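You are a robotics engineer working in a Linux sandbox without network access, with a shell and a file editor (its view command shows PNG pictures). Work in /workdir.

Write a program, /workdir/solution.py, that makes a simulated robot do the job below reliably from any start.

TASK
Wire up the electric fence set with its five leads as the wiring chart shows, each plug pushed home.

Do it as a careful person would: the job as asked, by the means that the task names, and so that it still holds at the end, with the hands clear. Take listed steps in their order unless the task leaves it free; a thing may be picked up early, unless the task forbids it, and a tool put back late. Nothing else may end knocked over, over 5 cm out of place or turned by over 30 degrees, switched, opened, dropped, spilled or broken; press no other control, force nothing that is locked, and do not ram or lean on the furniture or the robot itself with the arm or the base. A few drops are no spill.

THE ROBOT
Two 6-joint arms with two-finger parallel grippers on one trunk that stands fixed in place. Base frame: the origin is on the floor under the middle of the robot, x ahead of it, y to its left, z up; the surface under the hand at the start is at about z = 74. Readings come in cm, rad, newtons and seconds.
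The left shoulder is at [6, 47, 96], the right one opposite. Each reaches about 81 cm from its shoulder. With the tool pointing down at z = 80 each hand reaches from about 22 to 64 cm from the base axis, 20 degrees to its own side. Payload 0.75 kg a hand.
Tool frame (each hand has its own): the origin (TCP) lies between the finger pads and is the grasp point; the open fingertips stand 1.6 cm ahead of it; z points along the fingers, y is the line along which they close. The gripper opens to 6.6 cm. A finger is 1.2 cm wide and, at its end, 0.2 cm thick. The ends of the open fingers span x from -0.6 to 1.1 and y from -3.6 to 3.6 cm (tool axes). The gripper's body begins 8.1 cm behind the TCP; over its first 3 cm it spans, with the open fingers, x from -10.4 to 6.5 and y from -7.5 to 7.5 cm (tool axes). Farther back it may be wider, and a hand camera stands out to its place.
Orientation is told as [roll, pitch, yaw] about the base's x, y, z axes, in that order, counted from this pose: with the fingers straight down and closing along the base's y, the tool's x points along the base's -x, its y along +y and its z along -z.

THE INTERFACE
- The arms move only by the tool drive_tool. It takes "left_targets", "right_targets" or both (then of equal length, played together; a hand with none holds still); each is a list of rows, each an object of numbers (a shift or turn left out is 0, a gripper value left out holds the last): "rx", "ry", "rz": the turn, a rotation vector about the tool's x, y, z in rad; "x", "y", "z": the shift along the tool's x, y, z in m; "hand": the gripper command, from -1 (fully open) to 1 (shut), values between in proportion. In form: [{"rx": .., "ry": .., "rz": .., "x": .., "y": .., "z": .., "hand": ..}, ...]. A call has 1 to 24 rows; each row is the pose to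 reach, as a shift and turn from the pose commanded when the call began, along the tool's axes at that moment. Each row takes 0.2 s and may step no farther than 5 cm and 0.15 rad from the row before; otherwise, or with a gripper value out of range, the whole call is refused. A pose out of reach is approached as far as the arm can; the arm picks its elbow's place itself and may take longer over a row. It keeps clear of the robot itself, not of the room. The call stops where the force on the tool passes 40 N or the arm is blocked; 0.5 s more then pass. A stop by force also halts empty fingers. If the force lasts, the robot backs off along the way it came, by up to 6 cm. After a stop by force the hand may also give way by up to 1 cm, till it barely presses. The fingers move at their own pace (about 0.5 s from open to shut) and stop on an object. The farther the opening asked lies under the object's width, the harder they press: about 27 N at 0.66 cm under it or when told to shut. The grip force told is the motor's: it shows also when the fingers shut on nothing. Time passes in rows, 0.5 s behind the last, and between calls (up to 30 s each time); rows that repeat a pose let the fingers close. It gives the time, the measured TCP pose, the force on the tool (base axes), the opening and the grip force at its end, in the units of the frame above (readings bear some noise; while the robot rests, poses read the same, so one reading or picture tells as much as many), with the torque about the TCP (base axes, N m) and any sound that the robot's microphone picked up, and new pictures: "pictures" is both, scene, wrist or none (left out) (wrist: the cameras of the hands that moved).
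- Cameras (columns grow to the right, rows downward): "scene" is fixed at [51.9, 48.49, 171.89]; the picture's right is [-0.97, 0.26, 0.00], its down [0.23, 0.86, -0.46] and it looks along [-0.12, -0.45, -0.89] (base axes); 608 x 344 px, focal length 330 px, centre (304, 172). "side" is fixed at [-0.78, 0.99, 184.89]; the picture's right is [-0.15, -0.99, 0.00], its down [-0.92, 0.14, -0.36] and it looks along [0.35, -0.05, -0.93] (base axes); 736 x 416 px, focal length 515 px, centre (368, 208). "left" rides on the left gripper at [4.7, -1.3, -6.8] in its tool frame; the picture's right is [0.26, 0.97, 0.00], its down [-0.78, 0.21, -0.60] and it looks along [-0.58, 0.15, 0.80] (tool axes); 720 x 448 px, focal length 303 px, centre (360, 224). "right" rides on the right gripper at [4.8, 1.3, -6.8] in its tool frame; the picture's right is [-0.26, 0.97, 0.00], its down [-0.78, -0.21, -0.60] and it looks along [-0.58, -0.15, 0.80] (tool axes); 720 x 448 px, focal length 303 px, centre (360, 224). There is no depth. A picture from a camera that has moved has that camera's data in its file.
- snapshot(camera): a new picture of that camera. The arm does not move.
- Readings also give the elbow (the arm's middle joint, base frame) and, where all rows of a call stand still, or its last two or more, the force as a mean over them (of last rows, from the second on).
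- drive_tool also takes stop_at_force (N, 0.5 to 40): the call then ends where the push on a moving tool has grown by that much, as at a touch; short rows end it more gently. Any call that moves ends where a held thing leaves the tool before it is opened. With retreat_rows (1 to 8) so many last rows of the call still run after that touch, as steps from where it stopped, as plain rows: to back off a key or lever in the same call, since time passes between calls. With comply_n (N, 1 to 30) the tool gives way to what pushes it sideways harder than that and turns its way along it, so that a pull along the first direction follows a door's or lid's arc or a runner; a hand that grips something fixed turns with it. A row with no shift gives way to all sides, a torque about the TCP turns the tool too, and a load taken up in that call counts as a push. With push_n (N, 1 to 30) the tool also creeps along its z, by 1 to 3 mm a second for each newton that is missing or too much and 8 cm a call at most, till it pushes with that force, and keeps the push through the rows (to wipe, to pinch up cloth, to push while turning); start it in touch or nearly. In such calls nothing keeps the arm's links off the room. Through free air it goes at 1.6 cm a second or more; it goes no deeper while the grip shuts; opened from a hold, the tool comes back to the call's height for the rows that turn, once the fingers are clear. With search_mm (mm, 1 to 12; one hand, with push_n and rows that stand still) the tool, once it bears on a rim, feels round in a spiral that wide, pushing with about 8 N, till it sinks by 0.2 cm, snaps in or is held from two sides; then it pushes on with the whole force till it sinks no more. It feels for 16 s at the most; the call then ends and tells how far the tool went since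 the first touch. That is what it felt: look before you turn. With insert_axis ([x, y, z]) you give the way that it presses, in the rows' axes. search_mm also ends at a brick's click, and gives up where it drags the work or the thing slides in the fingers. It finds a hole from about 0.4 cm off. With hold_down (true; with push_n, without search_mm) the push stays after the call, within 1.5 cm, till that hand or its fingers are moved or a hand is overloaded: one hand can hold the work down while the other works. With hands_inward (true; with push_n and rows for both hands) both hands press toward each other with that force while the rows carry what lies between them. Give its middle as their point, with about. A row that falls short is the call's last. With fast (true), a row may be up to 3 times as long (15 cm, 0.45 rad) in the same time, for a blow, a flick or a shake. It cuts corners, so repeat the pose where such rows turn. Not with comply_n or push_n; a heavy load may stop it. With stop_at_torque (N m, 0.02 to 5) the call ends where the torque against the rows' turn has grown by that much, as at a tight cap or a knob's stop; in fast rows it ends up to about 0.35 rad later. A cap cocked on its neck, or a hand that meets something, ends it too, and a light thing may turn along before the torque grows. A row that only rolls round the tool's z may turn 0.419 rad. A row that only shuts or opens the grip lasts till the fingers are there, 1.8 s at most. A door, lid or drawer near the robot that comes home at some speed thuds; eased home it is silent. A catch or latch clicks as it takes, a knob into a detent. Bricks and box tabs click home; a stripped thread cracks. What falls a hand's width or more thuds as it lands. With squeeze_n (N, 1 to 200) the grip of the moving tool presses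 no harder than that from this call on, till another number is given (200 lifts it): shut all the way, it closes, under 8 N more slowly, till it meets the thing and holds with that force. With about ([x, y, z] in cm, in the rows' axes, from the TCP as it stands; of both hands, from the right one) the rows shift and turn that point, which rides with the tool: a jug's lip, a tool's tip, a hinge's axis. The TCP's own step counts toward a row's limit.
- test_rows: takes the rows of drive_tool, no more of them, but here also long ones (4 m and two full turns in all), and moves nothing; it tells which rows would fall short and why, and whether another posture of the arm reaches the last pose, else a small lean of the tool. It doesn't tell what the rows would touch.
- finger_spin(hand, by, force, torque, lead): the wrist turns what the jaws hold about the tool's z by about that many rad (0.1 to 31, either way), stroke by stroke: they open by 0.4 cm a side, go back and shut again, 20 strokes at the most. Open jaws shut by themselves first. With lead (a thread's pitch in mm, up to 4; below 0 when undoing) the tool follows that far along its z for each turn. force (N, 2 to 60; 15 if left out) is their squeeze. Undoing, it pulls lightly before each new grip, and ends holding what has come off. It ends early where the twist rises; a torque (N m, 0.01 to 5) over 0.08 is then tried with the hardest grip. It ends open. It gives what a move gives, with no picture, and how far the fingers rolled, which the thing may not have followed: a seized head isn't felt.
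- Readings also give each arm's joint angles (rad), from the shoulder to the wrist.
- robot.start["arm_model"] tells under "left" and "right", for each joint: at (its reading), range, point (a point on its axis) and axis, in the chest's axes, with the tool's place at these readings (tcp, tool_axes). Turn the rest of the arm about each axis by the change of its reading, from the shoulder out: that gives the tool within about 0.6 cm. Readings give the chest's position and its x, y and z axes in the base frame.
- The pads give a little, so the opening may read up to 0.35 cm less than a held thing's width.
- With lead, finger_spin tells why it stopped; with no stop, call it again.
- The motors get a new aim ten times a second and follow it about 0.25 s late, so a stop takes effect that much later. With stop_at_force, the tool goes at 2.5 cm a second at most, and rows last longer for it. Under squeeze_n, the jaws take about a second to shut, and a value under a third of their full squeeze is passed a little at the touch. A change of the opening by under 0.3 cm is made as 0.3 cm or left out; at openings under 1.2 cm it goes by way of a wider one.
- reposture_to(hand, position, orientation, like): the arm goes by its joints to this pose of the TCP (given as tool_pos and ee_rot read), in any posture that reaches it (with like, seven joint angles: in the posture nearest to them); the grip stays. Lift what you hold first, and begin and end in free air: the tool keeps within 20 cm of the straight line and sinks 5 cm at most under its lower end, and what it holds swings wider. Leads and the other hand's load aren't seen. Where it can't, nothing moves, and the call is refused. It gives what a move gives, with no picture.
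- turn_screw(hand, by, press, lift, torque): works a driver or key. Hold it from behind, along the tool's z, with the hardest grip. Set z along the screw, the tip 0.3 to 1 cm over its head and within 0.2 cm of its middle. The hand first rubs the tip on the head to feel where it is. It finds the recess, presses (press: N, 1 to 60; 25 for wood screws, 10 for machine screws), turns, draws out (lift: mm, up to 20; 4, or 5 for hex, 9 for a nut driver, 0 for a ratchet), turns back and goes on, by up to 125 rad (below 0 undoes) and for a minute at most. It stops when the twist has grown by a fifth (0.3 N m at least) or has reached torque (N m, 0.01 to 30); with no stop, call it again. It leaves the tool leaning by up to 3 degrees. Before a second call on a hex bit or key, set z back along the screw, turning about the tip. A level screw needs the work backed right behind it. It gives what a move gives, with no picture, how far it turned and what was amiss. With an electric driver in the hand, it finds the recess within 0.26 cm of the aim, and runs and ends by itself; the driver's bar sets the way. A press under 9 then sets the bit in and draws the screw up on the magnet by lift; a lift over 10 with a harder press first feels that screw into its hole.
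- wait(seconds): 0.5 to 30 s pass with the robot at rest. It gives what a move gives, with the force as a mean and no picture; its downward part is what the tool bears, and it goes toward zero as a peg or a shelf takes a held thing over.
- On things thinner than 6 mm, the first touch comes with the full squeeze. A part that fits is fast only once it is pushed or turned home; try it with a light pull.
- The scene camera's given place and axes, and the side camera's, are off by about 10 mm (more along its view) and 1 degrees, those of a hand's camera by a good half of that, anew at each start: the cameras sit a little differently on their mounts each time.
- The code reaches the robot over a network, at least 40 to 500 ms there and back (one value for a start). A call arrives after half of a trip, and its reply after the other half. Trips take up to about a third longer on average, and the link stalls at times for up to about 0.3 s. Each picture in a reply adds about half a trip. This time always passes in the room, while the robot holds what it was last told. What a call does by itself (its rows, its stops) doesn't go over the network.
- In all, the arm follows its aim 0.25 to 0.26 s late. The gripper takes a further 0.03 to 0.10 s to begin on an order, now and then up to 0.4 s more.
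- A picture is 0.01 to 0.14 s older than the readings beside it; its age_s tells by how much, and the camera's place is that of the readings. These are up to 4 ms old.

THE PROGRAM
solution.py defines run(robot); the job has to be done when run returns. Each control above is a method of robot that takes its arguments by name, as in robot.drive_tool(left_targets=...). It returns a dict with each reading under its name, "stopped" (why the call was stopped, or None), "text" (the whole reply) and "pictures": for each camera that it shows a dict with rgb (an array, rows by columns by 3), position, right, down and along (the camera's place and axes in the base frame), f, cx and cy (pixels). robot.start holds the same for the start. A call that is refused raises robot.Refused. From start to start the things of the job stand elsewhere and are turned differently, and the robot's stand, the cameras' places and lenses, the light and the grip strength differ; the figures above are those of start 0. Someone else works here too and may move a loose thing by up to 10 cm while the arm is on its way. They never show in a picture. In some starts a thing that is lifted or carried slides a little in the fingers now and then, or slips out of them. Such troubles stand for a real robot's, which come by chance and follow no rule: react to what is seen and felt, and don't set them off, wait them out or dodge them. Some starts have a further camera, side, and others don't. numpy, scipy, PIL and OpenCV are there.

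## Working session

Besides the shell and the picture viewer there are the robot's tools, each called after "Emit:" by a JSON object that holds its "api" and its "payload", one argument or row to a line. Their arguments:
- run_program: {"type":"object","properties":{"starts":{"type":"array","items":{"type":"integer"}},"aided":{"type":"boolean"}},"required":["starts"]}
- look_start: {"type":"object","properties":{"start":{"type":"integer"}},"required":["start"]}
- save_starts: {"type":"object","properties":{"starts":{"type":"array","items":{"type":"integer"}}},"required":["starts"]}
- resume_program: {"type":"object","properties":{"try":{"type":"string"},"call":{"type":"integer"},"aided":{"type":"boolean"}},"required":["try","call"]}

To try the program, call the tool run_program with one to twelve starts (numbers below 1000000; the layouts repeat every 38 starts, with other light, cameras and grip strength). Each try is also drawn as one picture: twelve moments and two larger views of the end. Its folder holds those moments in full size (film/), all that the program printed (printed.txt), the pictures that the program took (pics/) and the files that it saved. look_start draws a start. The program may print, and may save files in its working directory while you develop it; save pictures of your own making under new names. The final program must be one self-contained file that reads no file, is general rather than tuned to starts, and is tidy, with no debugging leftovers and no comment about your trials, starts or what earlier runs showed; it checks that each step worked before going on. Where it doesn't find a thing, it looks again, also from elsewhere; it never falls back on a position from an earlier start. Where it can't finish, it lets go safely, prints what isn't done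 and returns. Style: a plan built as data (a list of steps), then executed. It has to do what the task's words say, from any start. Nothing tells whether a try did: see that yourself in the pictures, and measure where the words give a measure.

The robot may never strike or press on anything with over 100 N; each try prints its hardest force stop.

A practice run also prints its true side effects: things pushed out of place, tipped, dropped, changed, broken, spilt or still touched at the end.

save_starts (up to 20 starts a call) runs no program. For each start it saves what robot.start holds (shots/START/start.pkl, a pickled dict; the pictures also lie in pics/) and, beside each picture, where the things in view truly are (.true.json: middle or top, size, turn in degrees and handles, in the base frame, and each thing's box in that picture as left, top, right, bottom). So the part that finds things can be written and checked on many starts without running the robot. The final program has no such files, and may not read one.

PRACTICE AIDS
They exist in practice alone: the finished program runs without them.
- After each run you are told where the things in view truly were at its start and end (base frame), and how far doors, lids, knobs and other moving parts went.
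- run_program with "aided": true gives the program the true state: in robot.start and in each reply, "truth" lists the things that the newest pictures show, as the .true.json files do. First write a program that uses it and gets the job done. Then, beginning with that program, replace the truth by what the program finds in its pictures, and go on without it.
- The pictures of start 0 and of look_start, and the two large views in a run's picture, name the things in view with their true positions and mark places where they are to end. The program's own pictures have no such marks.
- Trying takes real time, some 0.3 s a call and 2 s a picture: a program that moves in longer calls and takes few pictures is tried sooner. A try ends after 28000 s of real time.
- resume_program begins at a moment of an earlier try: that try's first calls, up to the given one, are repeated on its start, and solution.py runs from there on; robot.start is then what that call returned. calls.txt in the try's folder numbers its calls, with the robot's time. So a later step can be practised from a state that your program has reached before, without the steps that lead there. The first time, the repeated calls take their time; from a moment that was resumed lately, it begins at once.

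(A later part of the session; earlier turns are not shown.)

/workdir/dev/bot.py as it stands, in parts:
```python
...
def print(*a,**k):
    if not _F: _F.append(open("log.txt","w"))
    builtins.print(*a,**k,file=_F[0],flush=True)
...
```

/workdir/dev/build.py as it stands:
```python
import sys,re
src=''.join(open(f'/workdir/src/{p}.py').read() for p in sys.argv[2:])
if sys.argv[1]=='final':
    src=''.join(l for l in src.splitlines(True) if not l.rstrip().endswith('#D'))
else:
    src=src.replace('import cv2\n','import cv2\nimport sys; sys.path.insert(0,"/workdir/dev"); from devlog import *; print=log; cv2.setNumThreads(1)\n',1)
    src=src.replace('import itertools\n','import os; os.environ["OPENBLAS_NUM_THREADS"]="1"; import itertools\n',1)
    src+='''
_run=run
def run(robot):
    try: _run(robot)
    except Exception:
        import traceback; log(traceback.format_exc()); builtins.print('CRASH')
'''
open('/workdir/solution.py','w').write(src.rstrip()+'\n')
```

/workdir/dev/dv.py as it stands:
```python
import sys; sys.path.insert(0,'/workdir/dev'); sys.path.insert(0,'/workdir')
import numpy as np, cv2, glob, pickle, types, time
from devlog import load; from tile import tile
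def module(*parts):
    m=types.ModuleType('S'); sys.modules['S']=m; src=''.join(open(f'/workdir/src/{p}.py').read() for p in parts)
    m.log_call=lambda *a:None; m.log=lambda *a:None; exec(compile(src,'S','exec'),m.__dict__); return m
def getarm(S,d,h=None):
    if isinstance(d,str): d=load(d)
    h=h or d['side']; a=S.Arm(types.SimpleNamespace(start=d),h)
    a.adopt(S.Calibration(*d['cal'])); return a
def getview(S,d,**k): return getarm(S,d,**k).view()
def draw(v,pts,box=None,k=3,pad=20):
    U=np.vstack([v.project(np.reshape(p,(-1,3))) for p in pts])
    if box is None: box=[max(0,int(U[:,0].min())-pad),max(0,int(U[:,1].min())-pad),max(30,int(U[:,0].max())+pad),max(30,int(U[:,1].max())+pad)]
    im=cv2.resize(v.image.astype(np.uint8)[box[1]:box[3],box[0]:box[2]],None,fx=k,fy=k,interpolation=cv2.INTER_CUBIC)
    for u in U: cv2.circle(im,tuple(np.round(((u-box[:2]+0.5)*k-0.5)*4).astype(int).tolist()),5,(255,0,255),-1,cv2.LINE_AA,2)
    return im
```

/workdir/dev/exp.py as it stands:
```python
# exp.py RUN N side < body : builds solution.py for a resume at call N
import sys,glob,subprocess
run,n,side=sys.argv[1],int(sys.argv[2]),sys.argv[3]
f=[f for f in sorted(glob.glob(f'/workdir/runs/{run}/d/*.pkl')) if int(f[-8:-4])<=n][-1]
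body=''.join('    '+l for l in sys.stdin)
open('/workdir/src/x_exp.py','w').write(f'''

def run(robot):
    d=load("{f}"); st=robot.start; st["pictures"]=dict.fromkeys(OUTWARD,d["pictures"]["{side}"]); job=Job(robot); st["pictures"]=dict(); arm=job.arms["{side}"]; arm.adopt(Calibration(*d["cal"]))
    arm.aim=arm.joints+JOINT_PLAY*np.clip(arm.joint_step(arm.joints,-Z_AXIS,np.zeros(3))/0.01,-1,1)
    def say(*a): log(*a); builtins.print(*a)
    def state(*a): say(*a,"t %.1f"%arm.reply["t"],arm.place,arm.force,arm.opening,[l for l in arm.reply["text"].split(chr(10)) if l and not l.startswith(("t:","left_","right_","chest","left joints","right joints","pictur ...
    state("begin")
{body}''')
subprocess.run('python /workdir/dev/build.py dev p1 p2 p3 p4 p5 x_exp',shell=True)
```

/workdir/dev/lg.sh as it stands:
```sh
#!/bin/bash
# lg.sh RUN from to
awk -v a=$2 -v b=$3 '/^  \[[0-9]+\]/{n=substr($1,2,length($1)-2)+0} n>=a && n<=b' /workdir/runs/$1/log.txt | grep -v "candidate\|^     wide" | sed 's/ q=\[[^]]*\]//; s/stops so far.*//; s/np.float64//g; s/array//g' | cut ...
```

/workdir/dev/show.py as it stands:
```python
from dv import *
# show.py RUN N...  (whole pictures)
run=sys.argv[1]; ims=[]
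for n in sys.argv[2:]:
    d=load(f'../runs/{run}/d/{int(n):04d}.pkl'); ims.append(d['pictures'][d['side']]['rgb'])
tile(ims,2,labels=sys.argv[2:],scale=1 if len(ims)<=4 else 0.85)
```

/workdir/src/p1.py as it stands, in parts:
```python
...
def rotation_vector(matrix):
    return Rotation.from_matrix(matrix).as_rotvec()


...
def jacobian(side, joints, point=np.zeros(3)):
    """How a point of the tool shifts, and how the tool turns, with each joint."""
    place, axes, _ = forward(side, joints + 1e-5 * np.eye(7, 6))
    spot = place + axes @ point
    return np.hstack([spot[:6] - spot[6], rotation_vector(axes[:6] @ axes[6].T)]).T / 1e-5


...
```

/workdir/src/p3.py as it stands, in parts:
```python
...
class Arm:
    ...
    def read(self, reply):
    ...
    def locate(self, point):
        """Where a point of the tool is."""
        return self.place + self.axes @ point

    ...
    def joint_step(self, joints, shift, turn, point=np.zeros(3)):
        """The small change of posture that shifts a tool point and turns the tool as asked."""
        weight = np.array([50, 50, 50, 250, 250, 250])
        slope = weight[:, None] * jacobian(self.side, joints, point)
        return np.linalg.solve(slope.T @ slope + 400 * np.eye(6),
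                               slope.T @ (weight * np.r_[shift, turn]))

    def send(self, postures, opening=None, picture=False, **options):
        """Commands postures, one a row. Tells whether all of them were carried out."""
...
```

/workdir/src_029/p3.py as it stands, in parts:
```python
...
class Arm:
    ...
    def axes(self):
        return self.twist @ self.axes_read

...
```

```bash
cd /workdir; dev/lg.sh 031_start4 30 48 190 | grep -v "   miss"; cat dev/p1.py | head -30
```

```text
  [30] t=69 l n=4 p=[46.69  4.82 86.27] e=[ 0.08 -0.37  1.3 ] F=[ 0 -1  3] w=1.28 PIC  
   held [1.29 0.01 1.93] back 1.18 depth 1.36 angle 61.3 skew -0.0 tip [3.91 0.01 3.36] 0.73
   ring [49.35  6.32 80.33] moved [-0.    0.01  0.01] 0.96
  [31] t=71 l n=4 p=[48.18  6.37 85.68] e=[-0.19 -0.02 -1.08] F=[ 3 -8 -3] w=1.28 PIC  
   held [1.28 0.01 1.94] back 1.18 depth 1.37 angle 61.2 skew -0.0 tip [3.9  0.01 3.38] 0.70
   ring [49.41  6.32 80.31] moved [ 0.07  0.   -0.02] 0.87
  [32] t=73 l n=1 p=[48.25  6.31 85.74] e=[-0.11 -0.04  0.93] F=[-4  5  2] w=1.28   
  [33] t=73 l n=1 p=[48.32  6.21 85.79] e=[-0.07 -0.04  0.99] F=[-5  6  2] w=1.28   
  [34] t=74 l n=1 p=[48.33  6.24 85.64] e=[ 0.17 -0.4   1.3 ] F=[ 0 -2  1] w=1.28   
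  [35] t=75 l n=1 p=[48.35  6.27 85.52] e=[ 0.19 -0.37  1.34] F=[ 0 -2  1] w=1.28   
  [36] t=76 l n=1 p=[48.28  6.35 85.39] e=[ 0.15 -0.29  1.32] F=[ 0 -2  1] w=1.28   
  [37] t=77 l n=1 p=[48.3   6.34 85.15] e=[-0.04  0.06  0.69] F=[-4  6  1] w=1.28   
  [38] t=78 l n=1 p=[48.35  6.24 85.09] e=[ 0.02 -0.02  0.85] F=[-4  7  2] w=1.28   
   entry depth 0.26
  [39] t=80 l n=8 p=[48.52  6.24 84.18] e=[ 0.14  0.07 -0.14] F=[-8  9  9] w=1.28   
   light push depth 1.17
  [40] t=81 l n=1 p=[48.52  6.24 84.17] e=[ 0.07 -0.1   0.94] F=[-8 10  9] w=1.28 PIC  
   held [1.26 0.04 1.93] back 1.15 depth 1.38 angle 61.3 skew 1.1 tip [3.88 0.1  3.37] 0.54
  [41] t=85 l n=15 p=[48.62  6.29 83.99] e=[ 0.17 -0.05  0.76] F=[-3  8 27] w=1.3   
   push 26 front over hole [ 4.44 -0.63 17.26] False
  [42] t=87 l n=8 p=[48.29  6.43 83.44] e=[-0.29  0.05  0.36] F=[0 2 7] w=1.28   
  [43] t=91 l n=15 p=[48.47  6.39 81.67] e=[ 0.24 -0.13 -0.86] F=[-4 10 30] w=1.3   heard: snap
   push 30 front over hole [ 3.2   0.1  -5.75] True
  [44] t=93 l n=8 p=[48.37  6.42 81.77] e=[-0.07 -0.03  0.94] F=[-1  2 10] w=1.27   
The yellow plug in REGULADOR SOL is home.
  [45] t=94 l n=3 p=[48.26  6.22 81.76] e=[-0.07 -0.28  0.85] F=[ 0 -1  9] w=2.5   
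  [46] t=96 l n=3 p=[46.85  6.95 81.8 ] e=[ 0.06  0.7  -2.02] F=[ 5 -6 -2] w=2.57   
  [47] t=97 l n=2 p=[46.56  6.41 82.44] e=[-0.46  0.58 -1.87] F=[-1  2 -5] w=2.57   
  [48] t=98 l n=4 p=[42.09  6.35 84.92] e=[ 0.09 -0.17 -0.6 ] F=[ 4 -6 -4] w=2.57   
from dv import *
import re
S=module('p1','p2','p3'); np.set_printoptions(precision=1,suppress=True,linewidth=200)
def calls(run):
    out=[]
    for l in open(run+'/log.txt'):
        m=re.match(r'  \[(\d+)\] t=\d+ (\w) n=(\d+) p=\[([^]]*)\] e=\[([^]]*)\] F=\[([^]]*)\] w=([\d.]+) q=\[([^]]*)\]',l)
        if m: out.append(dict(n=int(m[1]),side={'l':'left','r':'right'}[m[2]],rows=int(m[3]),p=np.array(m[4].split(),float),F=np.array(m[6].split(),float),q=np.array(m[8].split(),float),after=[],l=l))
        elif out: out[-1]['after'].append(l)
    return out
for run in sys.argv[1:]:
    C=calls('../runs/'+run)
    for i,c in enumerate(C):
        if any(a.startswith('   entry') for a in c['after']):
            R0=S.forward(c['side'],c['q'])[1]; s=f"{c['n']} {c['side'][0]} F0{c['F']}"
            for d in C[i+1:i+7]:
                if d['rows'] in (8,15):
                    R=S.forward(d['side'],d['q'])[1]; s+=f" |{d['rows']} dp{(d['p']-c['p'])*10} rot{np.degrees(S.rotation_vector(R@R0.T))} F{d['F']}"+(' S' if 'snap' in d['l'] else '')
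                    if 'snap' in d['l']: break
            print(re.sub(r' +',' ',s.replace('. ',' ').replace('.]',']').replace('[ ','[')))
```

```bash
cd /workdir; python dev/exp.py 031_start4 38 left <<'EOF'
up=arm.axes.copy(); z0=arm.place.copy()
def tell(*a):
    T=[(t['centre'],t['tilt']) for t in arm.reply.get('truth',[]) if t['name']=='yellow jack plug' and t['centre'][2]>78]
    say(*a,(arm.place-z0)*10,np.degrees(rotation_vector(arm.axes@up.T)),arm.force,arm.snaps,T)
point=np.array([0.25,0,1.3])
for F in (5,8,11,14,17,20,23,26,26,20,10,1):
    turn=rotation_vector(up@arm.axes.T)
    step=arm.joint_step(arm.joints,np.zeros(3),turn,point)
    arm.send([arm.aim+step*k for k in (0.5,1,1,1,1,1)],push_n=F,insert_axis=(-arm.axes[2]).tolist(),picture=True)
    arm.aim=arm.joints
    tell(F)
EOF
```

```text
(no output)
```

Emit:
{"api": "resume_program", "payload": {
  "try": "031_start4",
  "call": 38,
  "aided": true
}}

```text
start 4: the program ran to its end; ended at 100 s after 12 calls; force stops 1, the hardest at 40 N; side effects: fence yellow lead b is still touched; picture: runs/034_start4/film.png
truly, at the start (base frame, cm): yellow lead middle [40.5, 18.0, 74.3]; yellow jack plug middle [41.6, 35.7, 74.7], turned 176.0 degrees; yellow jack plug middle [39.4, 0.3, 74.7], turned 176.0 degrees; blue lead middle [35.9, 13.5, 74.3]; blue jack plug middle [36.4, 31.2, 74.7], turned 178.0 degrees; blue jack plug middle [35.4, -4.2, 74.7], turned 178.0 degrees; black lead middle [30.3, -21.5, 74.3]; black jack plug middle [28.1, -7.6, 74.7], turned -178.0 degrees; black jack plug middle [35.4, -34.6, 74.7], turned -154.0 degrees; red lead middle [32.7, -37.7, 74.3]; red jack plug middle [32.9, -20.0, 74.7], turned 180.0 degrees; red jack plug middle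 [32.6, -55.4, 74.7], turned 179.0 degrees; green lead middle [40.0, -33.7, 74.3]; green jack plug middle [39.1, -16.1, 74.7], turned -177.0 degrees; green jack plug middle [41.0, -51.4, 74.7], turned -177.0 degrees; wiring chart middle [73.6, -12.8, 87.4], turned -99.0 degrees
truly, at the end (base frame, cm): yellow lead middle [47.8, 16.4, 82.7]; yellow jack plug middle [42.0, 30.3, 74.7], turned -133.0 degrees; yellow jack plug middle [50.1, 6.1, 82.4], turned 99.0 degrees; blue lead middle [35.9, 13.5, 74.3]; blue jack plug middle [36.4, 31.2, 74.7], turned 178.0 degrees; blue jack plug middle [35.4, -4.2, 74.7], turned 178.0 degrees; black lead middle [30.3, -21.5, 74.3]; black jack plug middle [28.1, -7.6, 74.7], turned -178.0 degrees; black jack plug middle [35.4, -34.6, 74.7], turned -154.0 degrees; red lead middle [32.7, -37.7, 74.3]; red jack plug middle [32.9, -20.0, 74.7], turned 180.0 degrees; red jack plug middle [32.6, -55.4, 74.7], turned 179.0 degrees; green lead middle [40.0, -33.7, 74.3]; green jack plug middle [39.1, -16.1, 74.7], turned -177.0 degrees; green jack plug middle [41.0, -51.4, 74.7], turned -177.0 degrees; wiring chart middle [73.6, -12.8, 87.4], turned -99.0 degrees
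begin t 77.6 [48.35  6.24 85.09] [-4.9  5.8  1.7] 1.28 []
5 [ 1.24 -0.   -7.53] [ 0.13 -0.02 -0.  ] [-5.4  7.8  4.5] 0 [([50.1, 6.1, 82.5], 1)]
8 [ 1.84  0.12 -8.86] [ 0.24 -0.43 -0.04] [-9.1 12.3 10.7] 0 [([50.1, 6.1, 82.4], 3)]
11 [ 2.73 -0.09 -9.04] [-0.14 -0.56  0.16] [-12.1  14.8  14.4] 0 [([50.2, 6.1, 82.4], 4)]
14 [ 3.13 -0.31 -9.13] [-0.16 -0.68  0.05] [-14.3  15.5  16.3] 0 [([50.2, 6.1, 82.4], 4)]
17 [ 3.72 -0.62 -9.1 ] [ 0.01 -0.26  0.2 ] [-17.7  16.1  17.5] 0 [([50.2, 6.1, 82.4], 5)]
20 [ 4.02 -0.72 -9.3 ] [-0.22 -0.26  0.31] [-19.9  19.4  21.8] 0 [([50.2, 6.1, 82.4], 5)]
23 [ 4.42 -0.64 -9.7 ] [-0.16 -0.26  0.18] [-21.2  20.6  24.4] 0 [([50.2, 6.1, 82.4], 6)]
26 [  4.5   -0.36 -10.25] [ 0.18 -0.55  0.32] [-5.2  5.5  3.4] 0 [([50.2, 6.1, 82.4], 5)]
26 [  7.62  -0.41 -13.85] [-0.62 -1.83  0.23] [-17.5  19.   21. ] 0 [([50.2, 6.1, 82.4], 5)]
20 [  9.96  -0.32 -17.77] [-0.25 -0.22  0.13] [-14.3  16.   20. ] 0 [([50.2, 6.1, 82.4], 5)]
10 [  9.96  -0.36 -17.94] [ 0.11  0.21 -0.06] [-4.9  5.8 11.5] 0 [([50.2, 6.1, 82.4], 5)]
1 [  9.48  -0.18 -17.74] [ 0.38  0.88 -0.32] [ 1.7 -0.4  4.2] 0 [([50.1, 6.1, 82.4], 4)]
```

```bash
cd /workdir; python dev/exp.py 031_start4 38 left <<'EOF'
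up=arm.axes.copy(); point=np.array([0.25,0,1.3]); z0=arm.locate(point)
def tell(*a):
    T=[(t['centre'],t['tilt']) for t in arm.reply.get('truth',[]) if t['name']=='yellow jack plug' and t['centre'][2]>78]
    say(*a,(arm.locate(point)-z0)*10,np.degrees(rotation_vector(arm.axes@up.T)),arm.force,arm.snaps,(arm.aim-arm.joints)*1000,T)
K=np.array([146,205,300,40,85,14.])
J=jacobian(arm.side,arm.joints,point); load=-J[2]/100/K
say("load",load*1000,J[:3]@load)
base=arm.aim-arm.joints; extra=np.zeros(6)
for F in (1,2,3,4,6,8,10,12,14,16,18,20,22,24,18,12,6,0):
    miss=(z0-arm.locate(point))*[1,1,0]
    step=arm.joint_step(arm.joints,miss,rotation_vector(up@arm.axes.T),point)
    extra+=0.8*step
    arm.send([arm.joints+base+extra+F*load]*2,picture=True)
    tell(F)
    if arm.force[2]>30: break
EOF
```

```text
(no output)
```

Emit:
{"api": "resume_program", "payload": {
  "try": "031_start4",
  "call": 38,
  "aided": true
}}

```text
start 4: the program ran to its end; ended at 78 s after 0 calls; force stops 0; side effects: fence yellow lead b is still touched; picture: runs/035_start4/film.png
truly, at the start (base frame, cm): yellow lead middle [40.5, 18.0, 74.3]; yellow jack plug middle [41.6, 35.7, 74.7], turned 176.0 degrees; yellow jack plug middle [39.4, 0.3, 74.7], turned 176.0 degrees; blue lead middle [35.9, 13.5, 74.3]; blue jack plug middle [36.4, 31.2, 74.7], turned 178.0 degrees; blue jack plug middle [35.4, -4.2, 74.7], turned 178.0 degrees; black lead middle [30.3, -21.5, 74.3]; black jack plug middle [28.1, -7.6, 74.7], turned -178.0 degrees; black jack plug middle [35.4, -34.6, 74.7], turned -154.0 degrees; red lead middle [32.7, -37.7, 74.3]; red jack plug middle [32.9, -20.0, 74.7], turned 180.0 degrees; red jack plug middle [32.6, -55.4, 74.7],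 turned 179.0 degrees; green lead middle [40.0, -33.7, 74.3]; green jack plug middle [39.1, -16.1, 74.7], turned -177.0 degrees; green jack plug middle [41.0, -51.4, 74.7], turned -177.0 degrees; wiring chart middle [73.6, -12.8, 87.4], turned -99.0 degrees
truly, at the end (base frame, cm): yellow lead middle [47.6, 16.5, 83.1]; yellow jack plug middle [42.1, 30.2, 74.7], turned -137.0 degrees; yellow jack plug middle [50.0, 6.1, 83.3], turned 102.0 degrees; blue lead middle [35.9, 13.5, 74.3]; blue jack plug middle [36.4, 31.2, 74.7], turned 178.0 degrees; blue jack plug middle [35.4, -4.2, 74.7], turned 178.0 degrees; black lead middle [30.3, -21.5, 74.3]; black jack plug middle [28.1, -7.6, 74.7], turned -178.0 degrees; black jack plug middle [35.4, -34.6, 74.7], turned -154.0 degrees; red lead middle [32.7, -37.7, 74.3]; red jack plug middle [32.9, -20.0, 74.7], turned 180.0 degrees; red jack plug middle [32.6, -55.4, 74.7], turned 179.0 degrees; green lead middle [40.0, -33.7, 74.3]; green jack plug middle [39.1, -16.1, 74.7], turned -177.0 degrees; green jack plug middle [41.0, -51.4, 74.7], turned -177.0 degrees; wiring chart middle [73.6, -12.8, 87.4], turned -99.0 degrees
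CRASH
```

```bash
cd /workdir; tail -5 runs/035_start4/log.txt; sed -i 's/np.array(\[0.25,0,1.3\])/np.array([0.25,0,1.3])/' src/x_exp.py
```

```text
  File "solution.py", line 1509, in run
    d=load("/workdir/runs/031_start4/d/0031.pkl"); st=robot.start; st["pictures"]=dict.fromkeys(OUTWARD,d["pictures"]["left"]); job=Job(robot); st["pictures"]=dict(); arm=job.arms["left"]; arm.adopt(Calibration(*d["cal"]))
      ^^^^
UnboundLocalError: cannot access local variable 'load' where it is not associated with a value
```

```bash
cd /workdir; sed -i 's/; load=-J/; ld=-J/; s/say("load",load\*1000,J\[:3\]@load)/say("load",ld*1000,J[:3]@ld)/; s/F\*load/F*ld/' src/x_exp.py; python dev/build.py dev p1 p2 p3 p4 p5 x_exp; tail -22 solution.py | head -16
```

```text
    state("begin")
    up=arm.axes.copy(); point=np.array([0.25,0,1.3]); z0=arm.locate(point)
    def tell(*a):
        T=[(t['centre'],t['tilt']) for t in arm.reply.get('truth',[]) if t['name']=='yellow jack plug' and t['centre'][2]>78]
        say(*a,(arm.locate(point)-z0)*10,np.degrees(rotation_vector(arm.axes@up.T)),arm.force,arm.snaps,(arm.aim-arm.joints)*1000,T)
    K=np.array([146,205,300,40,85,14.])
    J=jacobian(arm.side,arm.joints,point); ld=-J[2]/100/K
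    say("load",ld*1000,J[:3]@ld)
    base=arm.aim-arm.joints; extra=np.zeros(6)
    for F in (1,2,3,4,6,8,10,12,14,16,18,20,22,24,18,12,6,0):
        miss=(z0-arm.locate(point))*[1,1,0]
        step=arm.joint_step(arm.joints,miss,rotation_vector(up@arm.axes.T),point)
        extra+=0.8*step
        arm.send([arm.joints+base+extra+F*ld]*2,picture=True)
        tell(F)
        if arm.force[2]>30: break
```

Emit:
{"api": "resume_program", "payload": {
  "try": "031_start4",
  "call": 38,
  "aided": true
}}

```text
start 4: the program ran to its end; ended at 98 s after 18 calls; force stops 0; side effects: fence yellow lead b is still touched; picture: runs/036_start4/film.png
truly, at the start (base frame, cm): yellow lead middle [40.5, 18.0, 74.3]; yellow jack plug middle [41.6, 35.7, 74.7], turned 176.0 degrees; yellow jack plug middle [39.4, 0.3, 74.7], turned 176.0 degrees; blue lead middle [35.9, 13.5, 74.3]; blue jack plug middle [36.4, 31.2, 74.7], turned 178.0 degrees; blue jack plug middle [35.4, -4.2, 74.7], turned 178.0 degrees; black lead middle [30.3, -21.5, 74.3]; black jack plug middle [28.1, -7.6, 74.7], turned -178.0 degrees; black jack plug middle [35.4, -34.6, 74.7], turned -154.0 degrees; red lead middle [32.7, -37.7, 74.3]; red jack plug middle [32.9, -20.0, 74.7], turned 180.0 degrees; red jack plug middle [32.6, -55.4, 74.7], turned 179.0 degrees; green lead middle [40.0, -33.7, 74.3]; green jack plug middle [39.1, -16.1, 74.7], turned -177.0 degrees; green jack plug middle [41.0, -51.4, 74.7], turned -177.0 degrees; wiring chart middle [73.6, -12.8, 87.4], turned -99.0 degrees
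truly, at the end (base frame, cm): yellow lead middle [47.5, 17.1, 81.8]; yellow jack plug middle [41.4, 31.5, 74.7], turned -130.0 degrees; yellow jack plug middle [50.0, 6.1, 80.5], turned 101.0 degrees; blue lead middle [35.9, 13.5, 74.3]; blue jack plug middle [36.4, 31.2, 74.7], turned 178.0 degrees; blue jack plug middle [35.4, -4.2, 74.7], turned 178.0 degrees; black lead middle [30.3, -21.5, 74.3]; black jack plug middle [28.1, -7.6, 74.7], turned -178.0 degrees; black jack plug middle [35.4, -34.6, 74.7], turned -154.0 degrees; red lead middle [32.7, -37.7, 74.3]; red jack plug middle [32.9, -20.0, 74.7], turned 180.0 degrees; red jack plug middle [32.6, -55.4, 74.7], turned 179.0 degrees; green lead middle [40.0, -33.7, 74.3]; green jack plug middle [39.1, -16.1, 74.7], turned -177.0 degrees; green jack plug middle [41.0, -51.4, 74.7], turned -177.0 degrees; wiring chart middle [73.6, -12.8, 87.4], turned -99.0 degrees
begin t 77.6 [48.35  6.24 85.09] [-4.9  5.8  1.7] 1.28 []
load [-0.    2.8   1.09  3.02 -1.07  0.  ] [-0.06  0.06 -0.24]
1 [ 0.41 -0.11  0.11] [-0.09 -0.06  0.02] [-3.5  3.2  3.7] 0 [ 0.5  20.68  0.64  1.56 -1.68 -1.57] [([50.0, 6.1, 83.3], 0)]
2 [ 0.17  0.83 -1.87] [0.06 0.29 0.05] [-1.7  3.4  2.7] 0 [ 1.78 22.29  0.19 -0.84  0.12  2.99] [([50.0, 6.2, 83.1], 1)]
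3 [ 0.39  0.8  -5.14] [-0.04  0.28  0.23] [-1.   2.2  2.4] 0 [ 1.77 19.66  5.03  5.71 -3.05 -5.29] [([50.0, 6.2, 82.8], 1)]
4 [ 0.4   0.76 -7.01] [-0.1   0.27  0.24] [-0.1  4.5  5. ] 0 [ 3.36 27.64  4.51  1.93 -1.46  2.64] [([50.0, 6.2, 82.6], 1)]
6 [  0.25   1.07 -13.43] [-0.32  0.24  0.43] [-0.3  1.3  4.7] 0 [  4.45  24.2    8.25   9.08  -3.7  -10.03] [([50.0, 6.2, 81.9], 0)]
8 [  0.28   0.91 -16.76] [-0.12  0.11  0.31] [-4.4  6.2 11.2] 0 [ 5.49 36.52 11.33  5.79 -6.45  4.64] [([50.0, 6.2, 81.6], 0)]
10 [  0.61   0.31 -18.26] [ 0.23 -0.17  0.28] [-7.5 10.2 17.3] 0 [  5.22  43.26  18.18   4.12 -14.66  11.9 ] [([50.0, 6.1, 81.5], 1)]
12 [  1.05   0.05 -18.49] [ 0.22 -0.41  0.15] [-8.4 10.4 19.9] 0 [  6.54  51.54  19.05  11.15 -17.2    9.14] [([50.0, 6.1, 81.5], 1)]
14 [  0.76   0.4  -28.09] [ 0.13  0.21 -0.13] [ 2.9 -0.8 14.3] 1 [  9.17  39.54  24.55  21.09 -11.65  -1.11] [([50.0, 6.2, 80.5], 1)]
16 [  0.88   0.34 -28.35] [-0.05  0.09 -0.15] [-3.3  6.8 23.7] 1 [  8.43  60.89  26.48  22.5  -22.96  12.04] [([50.0, 6.2, 80.5], 1)]
18 [  0.89   0.31 -28.54] [-0.46  0.07  0.06] [-3.8  6.  24.7] 1 [ 10.52  67.67  28.97  25.55 -21.53  11.  ] [([50.0, 6.2, 80.5], 1)]
20 [  0.9    0.28 -28.71] [-0.61 -0.    0.09] [-1.5  3.8 27.2] 1 [ 12.76  74.17  29.32  35.89 -19.62   8.05] [([50.0, 6.2, 80.5], 1)]
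22 [  0.7    0.52 -28.77] [-0.5  -0.11  0.23] [ 1.3  4.1 27.6] 1 [ 13.85  79.75  31.5   42.6  -22.25   3.19] [([50.0, 6.2, 80.5], 1)]
24 [  0.49   0.55 -29.01] [-0.14  0.02  0.04] [ 1.9  4.3 28.3] 1 [ 16.41  87.04  31.52  50.22 -18.05   1.91] [([50.0, 6.2, 80.5], 0)]
18 [  0.3    0.88 -28.78] [ 0.15 -0.09  0.02] [ 4.   3.2 22.2] 1 [ 16.81  70.43  23.43  36.59 -14.96  -6.36] [([50.0, 6.2, 80.5], 0)]
12 [  0.22   0.79 -28.61] [ 0.47 -0.32 -0.06] [ 2.8  3.8 16.6] 1 [ 17.01  52.42  16.37  23.54 -10.56  -8.34] [([50.0, 6.2, 80.5], 0)]
6 [  0.13   0.61 -28.45] [ 0.75 -0.49 -0.13] [-3.3 10.9 12.3] 1 [16.71 34.42  9.47  8.59 -8.1  -6.19] [([50.0, 6.2, 80.5], 1)]
0 [  0.12   0.35 -28.16] [ 1.22 -0.49 -0.36] [-3.5  8.2  4.3] 1 [16.15 16.22  3.36 -6.7  -6.31  5.02] [([50.0, 6.1, 80.5], 1)]
```

```bash
cd /workdir/dev; python show.py 031_start9 49 50 51 41; sed -n '/^  \[50\]/,/^  \[53\]/p' ../runs/031_start9/log.txt | cut -c1-170; python - <<'EOF'
from dv import *
for r in sorted(glob.glob('../runs/029_*')):
    F=[d[d['side']+'_finger_force'] for d in map(load,sorted(glob.glob(r+'/d/*.pkl'))[10:40])]
    print(r,max(F))
EOF
```

```text
  [50] t=109 r n=12 p=[ 39.68 -48.37  80.68] e=[ 0.12 -0.31 -0.19] F=[ 5 -2 -4] w=2.84 q=[-0.24  0.27  2.22  0.56  0.67 -1.83] PIC  
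     candidate green [ 40.05 -47.12  74.92] [ 0.38  0.82 -0.42] dip 0.16 colour 1.27 support 0.59
     candidate green [ 40.23 -46.88  74.07] [-0.37 -0.88 -0.29] dip 0.16 colour 1.43 support 0.53
     candidate green [ 40.05 -47.13  74.94] [ 0.38  0.83 -0.42] dip 0.16 colour 1.27 support 0.59
     candidate green [ 40.5  -46.45  73.53] [-0.39 -0.9  -0.21] dip 0.16 colour 1.45 support 0.53
   refind [ 40.5  -46.3   73.35] [-0.37 -0.9  -0.21] moved [ 0.49  0.76 -1.07] 0.54 2
  [51] t=112 r n=5 p=[ 40.32 -46.62  76.12] e=[-0.06  0.04  0.32] F=[-3  1  3] w=2.84 q=[-0.2   0.42  2.22  0.75  0.56 -2.04] PIC  
     candidate green [ 40.29 -46.62  74.11] [-0.39 -0.89 -0.25] dip 0.21 colour 1.33 support 0.35
   refind [ 39.98 -47.32  74.66] [-0.38 -0.9  -0.23] moved [-0.52 -1.03  1.31] 0.45 2
  [52] t=114 r n=3 p=[ 39.72 -47.75  77.7 ] e=[-0.01  0.09 -0.39] F=[ 4  0 -4] w=2.84 q=[-0.26  0.37  2.24  0.77  0.61 -2.08] PIC  
     candidate green [ 40.17 -46.87  74.76] [ 0.38  0.82 -0.42] dip 0.24 colour 0.00 support 0.53
     candidate green [ 39.9  -47.46  74.84] [-0.41 -0.91 -0.09] dip 0.24 colour 1.27 support 0.53
     candidate green [ 40.15 -46.91  75.02] [ 0.37  0.8  -0.47] dip 0.24 colour 0.00 support 0.56
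     candidate green [ 39.9  -47.46  74.84] [-0.41 -0.91 -0.08] dip 0.24 colour 1.27 support 0.53
   refind [ 39.9  -47.46  74.84] [-0.41 -0.91 -0.08] moved [-0.08 -0.14  0.19] 0.53 2
  [53] t=116 r n=3 p=[ 39.92 -47.47  76.52] e=[-0.04 -0.04  0.39] F=[-4  0  2] w=2.84 q=[-0.16  0.38  2.22  0.51  0.53 -1.75]   
../runs/029_start12 33.6
../runs/029_start2 29.4
../runs/029_start20 25.7
../runs/029_start27 0.3
../runs/029_start4 23.5
../runs/029_start5 30.4
../runs/029_start7 23.4
../runs/029_start9 0.2
```

View /workdir/dev/t.png

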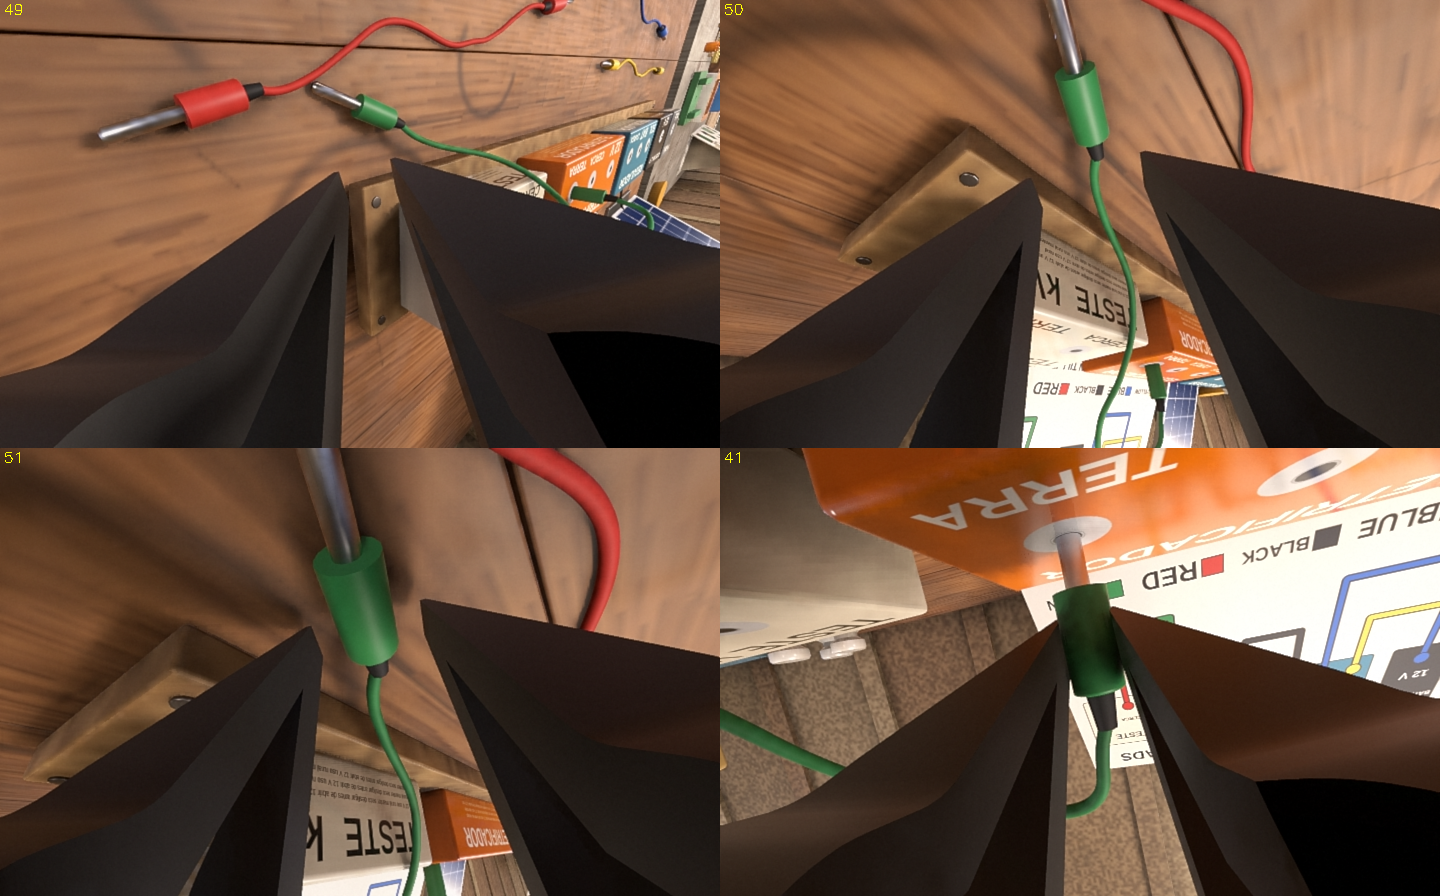

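```bash
cd /workdir; python - <<'EOF'
import re,glob,ast
for r in sorted(glob.glob('runs/029_*')):
    L=open(r+'/log.txt').read().split('\n'); done={}; 
    first={}
    for i,l in enumerate(L):
        m=re.match(r'plug in (\w+) (.*) (left|right) \[(.*)\]',l)
        if m and m[1] not in done: first[m[1]]=(m[2],m[3],m[4])
        m=re.match(r'The (\w+) plug in (.*) is home',l)
        if m and m[1] not in done:
            done[m[1]]=1
            if m[1]!='black': continue
            t=[x for x in L[i:] if x.startswith('   truth') and m[1][:3] in x][:1]
            b=[x for x in L[:i] if x.startswith('   truth') and m[1][:3] in x and x.count("('")==2][-1:]
            print(r[-7:],first[m[1]],'\n     before',b,'\n     after ',t)
EOF
```

```text
start12 ('REGULADOR CARGA', 'left', '27.64  1.73 74.63') 
     before ["   truth [('bla', [27.2, 2.0, 74.7], 170.0, 90), ('bla', [22.1, -25.9, 74.7], 170.0, 90)]"] 
     after  ["   truth [('bla', [50.0, -4.2, 80.5], -81.0, 1), ('bla', [36.7, -16.7, 74.7], -42.0, 82)]"]
_start2 ('ELETRIFICADOR 12 V', 'right', ' 27.5  -29.1   74.51') 
     before ["   truth [('bla', [22.8, -2.6, 74.7], -169.0, 90), ('bla', [28.1, -30.4, 74.7], -169.0, 91)]"] 
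     after  ["   truth [('bla', [38.0, 0.2, 74.9], -99.0, 79), ('bla', [50.0, -13.3, 80.5], 91.0, 1)]"]
start20 ('ELETRIFICADOR 12 V', 'right', ' 28.98 -19.41  74.62') 
     before ["   truth [('bla', [28.8, 7.4, 74.7], 180.0, 90), ('bla', [28.7, -21.0, 74.7], 180.0, 90)]"] 
     after  ["   truth [('bla', [38.0, -4.7, 74.7], -99.0, 82), ('bla', [50.0, -18.3, 80.5], 89.0, 1)]"]
start27 ('ELETRIFICADOR 12 V', 'right', ' 28.89 -25.16  74.31') 
     before ["   truth [('bla', [23.2, 1.2, 74.7], -170.0, 90), ('bla', [28.3, -26.7, 74.7], -170.0, 90)]"] 
     after  ["   truth [('bla', [38.2, -1.6, 75.0], -88.0, 77), ('bla', [50.0, -13.3, 80.6], 77.0, 1)]"]
_start4 ('REGULADOR CARGA', 'right', ' 36.86 -18.07  74.47') 
     before ["   truth [('bla', [35.0, -17.7, 74.7], 62.0, 82), ('bla', [43.7, -40.6, 75.2], -24.0, 73)]"] 
     after  ["   truth [('bla', [50.0, -4.2, 80.5], 137.0, 1), ('bla', [45.6, -26.5, 78.8], -124.0, 45)]"]
_start5 ('REGULADOR CARGA', 'right', '27.63 -7.49 74.71') 
     before ["   truth [('bla', [27.4, -7.2, 74.7], 174.0, 90), ('bla', [24.4, -35.4, 74.7], 174.0, 90)]"] 
     after  ["   truth [('bla', [50.0, -9.2, 80.5], -83.0, 1), ('bla', [40.8, -24.3, 75.5], 132.0, 67)]"]
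_start7 ('REGULADOR CARGA', 'right', '37.37 -8.37 74.62') 
     before ["   truth [('bla', [37.2, -6.6, 74.7], 174.0, 90), ('bla', [34.4, -34.9, 74.7], 174.0, 90)]"] 
     after  ["   truth [('bla', [60.0, -9.2, 80.5], -85.0, 1), ('bla', [50.1, -22.0, 75.5], 128.0, 66)]"]
_start9 ('ELETRIFICADOR 12 V', 'right', ' 40.14 -16.38  74.9 ') 
     before ["   truth [('bla', [46.9, 0.2, 80.9], -94.0, 90), ('bla', [40.2, -17.5, 75.5], 152.0, 67)]"] 
     after  ["   truth [('bla', [47.1, -1.1, 80.9], -70.0, 90), ('bla', [50.0, -13.3, 80.5], 165.0, 1)]"]
```

```bash
cd /workdir; dev/lg.sh 029_start9 603 626 200; dev/lg.sh 029_start4 486 500 200
```

```text
  [603] t=1067 r n=4 p=[27.86  6.72 76.26] e=[0.05 0.07 0.09] F=[-3 -4  2] w=1.22   
  [604] t=1069 r n=4 p=[27.67  6.39 78.51] e=[-0.1  -0.3  -2.01] F=[ 2  3 -4] w=1.22   
  [605] t=1070 r n=2 p=[27.92  6.86 80.04] e=[-0.17 -0.3  -1.03] F=[ 0 -1 -4] w=1.22   
  [606] t=1071 r n=1 p=[27.93  6.89 80.11] e=[-0.23 -0.4  -1.24] F=[-1  0 -4] w=1.22 PIC  
   held [1.29 0.08 2.01] back 1.21 depth 1.40 angle 59.2 skew 0.9 tip [3.86 0.12 3.54] 0.78
  [607] t=1076 r n=20 p=[43.17 -4.34 88.08] e=[-0.07  0.61  1.41] F=[1 0 2] w=1.24   
  [608] t=1077 r n=4 p=[43.79 -6.67 87.15] e=[-0.    0.08 -0.94] F=[ 2  6 -3] w=1.24 PIC  
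   held [ 1.44 -0.01  2.01] back 1.38 depth 1.31 angle 59.7 skew 0.8 tip [4.02 0.04 3.51] 0.75
   ring [49.61 -5.15 80.46] moved [-0.2  -0.77  0.24] tilt [-0.85 -0.76] 0.02
  [609] t=1080 r n=7 p=[44.65 -1.53 87.69] e=[-0.05 -0.09  1.05] F=[-3 -7  1] w=1.24 PIC  
   held [1.42 0.02 2.02] back 1.36 depth 1.33 angle 59.5 skew 0.8 tip [4.   0.06 3.54] 0.72
   ring [51.1  -4.29 79.84] moved [ 1.29  0.1  -0.38] tilt [2.11 0.26] 0.04
  [610] t=1083 r n=7 p=[45.78 -6.82 87.74] e=[-0.05  0.11 -0.97] F=[ 3  6 -4] w=1.24 PIC  
   held [1.44 0.03 2.01] back 1.39 depth 1.31 angle 59.5 skew 0.7 tip [4.02 0.07 3.53] 0.74
   ring [50.97 -5.13 80.14] moved [ 1.16 -0.74 -0.08] tilt [ 1.51 -0.27] 0.03
  [611] t=1084 r n=1 p=[45.77 -6.85 87.74] e=[-0.01 -0.03  0.  ] F=[-1 -2 -1] w=1.24   
  [612] t=1086 r n=4 p=[45.75 -6.77 91.22] e=[-0.13 -0.09 -1.28] F=[ 0 -1 -4] w=1.24   
spot [39.81 -9.77 74.69] [ 0.94 -0.34  0.  ] cost 2.4
  [613] t=1088 r n=3 p=[45.79 -6.82 91.45] e=[-0.09 -0.22 -1.03] F=[ 0 -1 -4] w=2.84   
TROUBLE in the step 'plug in one end of the black lead': the socket does not show.
  [614] t=1092 r n=15 p=[ 25.77  -6.65 105.42] e=[-0.13 -0.22  0.91] F=[-5 -6 -2] w=1.33 PIC  
  [615] t=1094 r n=4 p=[ 26.28   1.51 104.33] e=[-0.26 -0.34  0.68] F=[-4 -8 -3] w=1.33 PIC  
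  [616] t=1097 r n=8 p=[ 25.07 -19.69 105.08] e=[ 0.31  0.46 -0.5 ] F=[4 5 2] w=1.33 PIC  
  [617] t=1099 r n=5 p=[ 32.89 -10.37 103.57] e=[-0.21 -0.65  0.16] F=[-4 -5 -2] w=1.33 PIC  
  [618] t=1101 r n=3 p=[ 27.25  -9.64 104.46] e=[ 0.33  0.51 -0.33] F=[5 7 0] w=1.33 PIC  
  [619] t=1104 r n=5 p=[ 39.88 -10.12 103.99] e=[-0.43 -0.17  0.67] F=[-6 -6 -5] w=1.33 PIC  
  [620] t=1107 r n=5 p=[ 32.92  -1.37 103.17] e=[ 0.03 -0.41  1.  ] F=[1 0 2] w=1.33 PIC  
  [621] t=1110 r n=3 p=[ 27.58  -0.93 101.65] e=[ 0.7   0.44 -2.62] F=[5 8 1] w=1.33 PIC  
  [622] t=1113 r n=5 p=[ 34.98  -0.82 102.35] e=[-0.3   0.07  0.76] F=[-1 -2  1] w=1.33 PIC  
  [623] t=1116 r n=8 p=[ 33.18 -23.69 102.96] e=[ 0.44  0.52 -1.48] F=[5 4 0] w=1.33 PIC  
  [624] t=1118 r n=3 p=[ 27.42 -23.9  104.36] e=[ 0.54  0.19 -0.23] F=[5 3 1] w=1.33 PIC  
  [625] t=1121 r n=5 p=[ 40.02 -24.35 103.63] e=[-0.44 -0.47  0.14] F=[-5 -2 -2] w=1.33 PIC  
found black [(([ 40.14, -16.38,  74.9 ]), ([-0.8 , -0.6 ,  0.02]), (0.99))] expected [([25.07,  7.69, 74.75]), ([ 23.26, -18.86,  75.01])]
   truth [('bla', [46.9, 0.2, 80.9], -94.0, 90), ('bla', [40.2, -17.5, 75.5], 152.0, 67)]
plug in black ELETRIFICADOR 12 V right [ 40.14 -16.38  74.9 ]
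  [626] t=1124 r n=8 p=[ 35.15 -11.44  87.35] e=[0.23 0.04 0.53] F=[-3 -5  1] w=1.33 PIC  
   size up [ 39.83 -17.59  74.67] [-0.93 -0.36 -0.06] -> [-0.78 -0.52 -0.35] planes 0.73
   sized [ 39.55 -17.38  75.13] [-0.78 -0.52 -0.35] 0.62
   truth [('bla', [46.9, 0.2, 80.9], -94.0, 90), ('bla', [40.2, -17.5, 75.5], 152.0, 67)]
grasp [60. 22.] cost 1.4
  [486] t=817 r n=5 p=[ 35.34  -0.95 102.5 ] e=[-0.38  0.01  1.46] F=[1 2 4] w=1.28 PIC  
  [487] t=820 r n=8 p=[ 33.84 -23.35 102.85] e=[ 0.51  0.73 -1.61] F=[5 5 1] w=1.28 PIC  
found black [(([ 37.42, -17.16,  74.57]), ([-0.82,  0.57,  0.01]), (0.98)), (([ 45.86, -39.25,  74.66]), ([-0.31, -0.95,  0.01]), (0.52))] expected [([29.34, -8.08, 74.5 ]), ([ 36.17, -33.67,  74.44])
   truth [('bla', [35.0, -17.7, 74.7], 62.0, 82), ('bla', [43.7, -40.6, 75.2], -24.0, 73)]
plug in black REGULADOR CARGA right [ 37.42 -17.16  74.57]
  [488] t=823 r n=7 p=[ 36.82 -24.64  86.61] e=[0.13 0.05 0.52] F=[1 1 2] w=1.28 PIC  
  [489] t=826 r n=1 p=[ 36.81 -24.73  86.54] e=[-0.01 -0.09 -0.07] F=[ 2  2 -2] w=1.28   
  [490] t=827 r n=3 p=[ 36.81 -24.68  86.58] e=[-0.01 -0.04 -0.03] F=[ 4  0 -1] w=2.78   
  [491] t=829 r n=4 p=[ 36.91 -26.24  91.51] e=[-0.44 -0.09 -0.57] F=[ 0  1 -4] w=2.78   
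TROUBLE in the step 'plug in one end of the black lead': the black plug does not show from close by.
  [492] t=830 r n=6 p=[ 38.06 -29.2  104.48] e=[-0.04 -0.17  0.29] F=[-6 -4 -4] w=1.28 PIC  
found black [(([ 36.86, -18.07,  74.47]), ([-0.83,  0.54, -0.12]), (0.86)), (([ 45.37, -39.52,  74.83]), ([-0.29, -0.95, -0.05]), (0.61))] expected [([ 37.42, -17.16,  74.57]), ([ 45.86, -39.25,  74.6
   truth [('bla', [35.0, -17.7, 74.7], 62.0, 82), ('bla', [43.7, -40.6, 75.2], -24.0, 73)]
plug in black REGULADOR CARGA right [ 36.86 -18.07  74.47]
  [493] t=835 r n=14 p=[ 32.   -27.1   84.72] e=[0.58 0.23 1.02] F=[ 1 -1  1] w=1.28 PIC  
   size up [ 34.9  -17.63  74.2 ] [-0.85  0.51 -0.14] -> [-0.82  0.55 -0.18] planes 0.84
   sized [ 34.82 -17.7   74.28] [-0.82  0.54 -0.18] 0.63
   truth [('bla', [35.0, -17.7, 74.7], 62.0, 82), ('bla', [43.7, -40.6, 75.2], -24.0, 73)]
grasp [80.  0.] cost 3.0
  [494] t=841 r n=19 p=[ 35.13 -18.03  80.09] e=[ 0.12 -0.16  0.37] F=[-4 -5  1] w=2.78 PIC  
   refind [ 36.09 -17.47  74.61] [-0.84  0.52 -0.18] moved [1.27 0.23 0.34] 0.61 2
  [495] t=843 r n=3 p=[ 35.99 -17.41  77.29] e=[-0.22  0.1   0.5 ] F=[-4 -5  2] w=2.78 PIC  
   refind [ 35.99 -17.53  74.53] [-0.84  0.51 -0.2 ] moved [-0.1  -0.06 -0.08] 0.63 2
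  [496] t=845 r n=2 p=[ 36.23 -17.67  76.23] e=[0.55 0.36 1.02] F=[2 2 1] w=2.78   
  [497] t=846 r n=1 p=[ 36.2  -17.68  75.93] e=[0.47 0.38 0.84] F=[1 0 3] w=2.78   
  [498] t=847 r n=1 p=[ 36.42 -17.67  75.75] e=[0.05 0.11 0.63] F=[-4 -2  3] w=2.78   
  [499] t=848 r n=1 p=[ 36.36 -17.71  75.6 ] e=[0.42 0.47 0.96] F=[2 3 8] w=2.76   
   sunk, miss [-0.08  0.04 -0.04] up 0.03 Fz 7.7
  [500] t=848 r n=1 p=[ 36.35 -17.72  75.6 ] e=[-0.01 -0.01  0.  ] F=[2 2 2] w=2.77   
```

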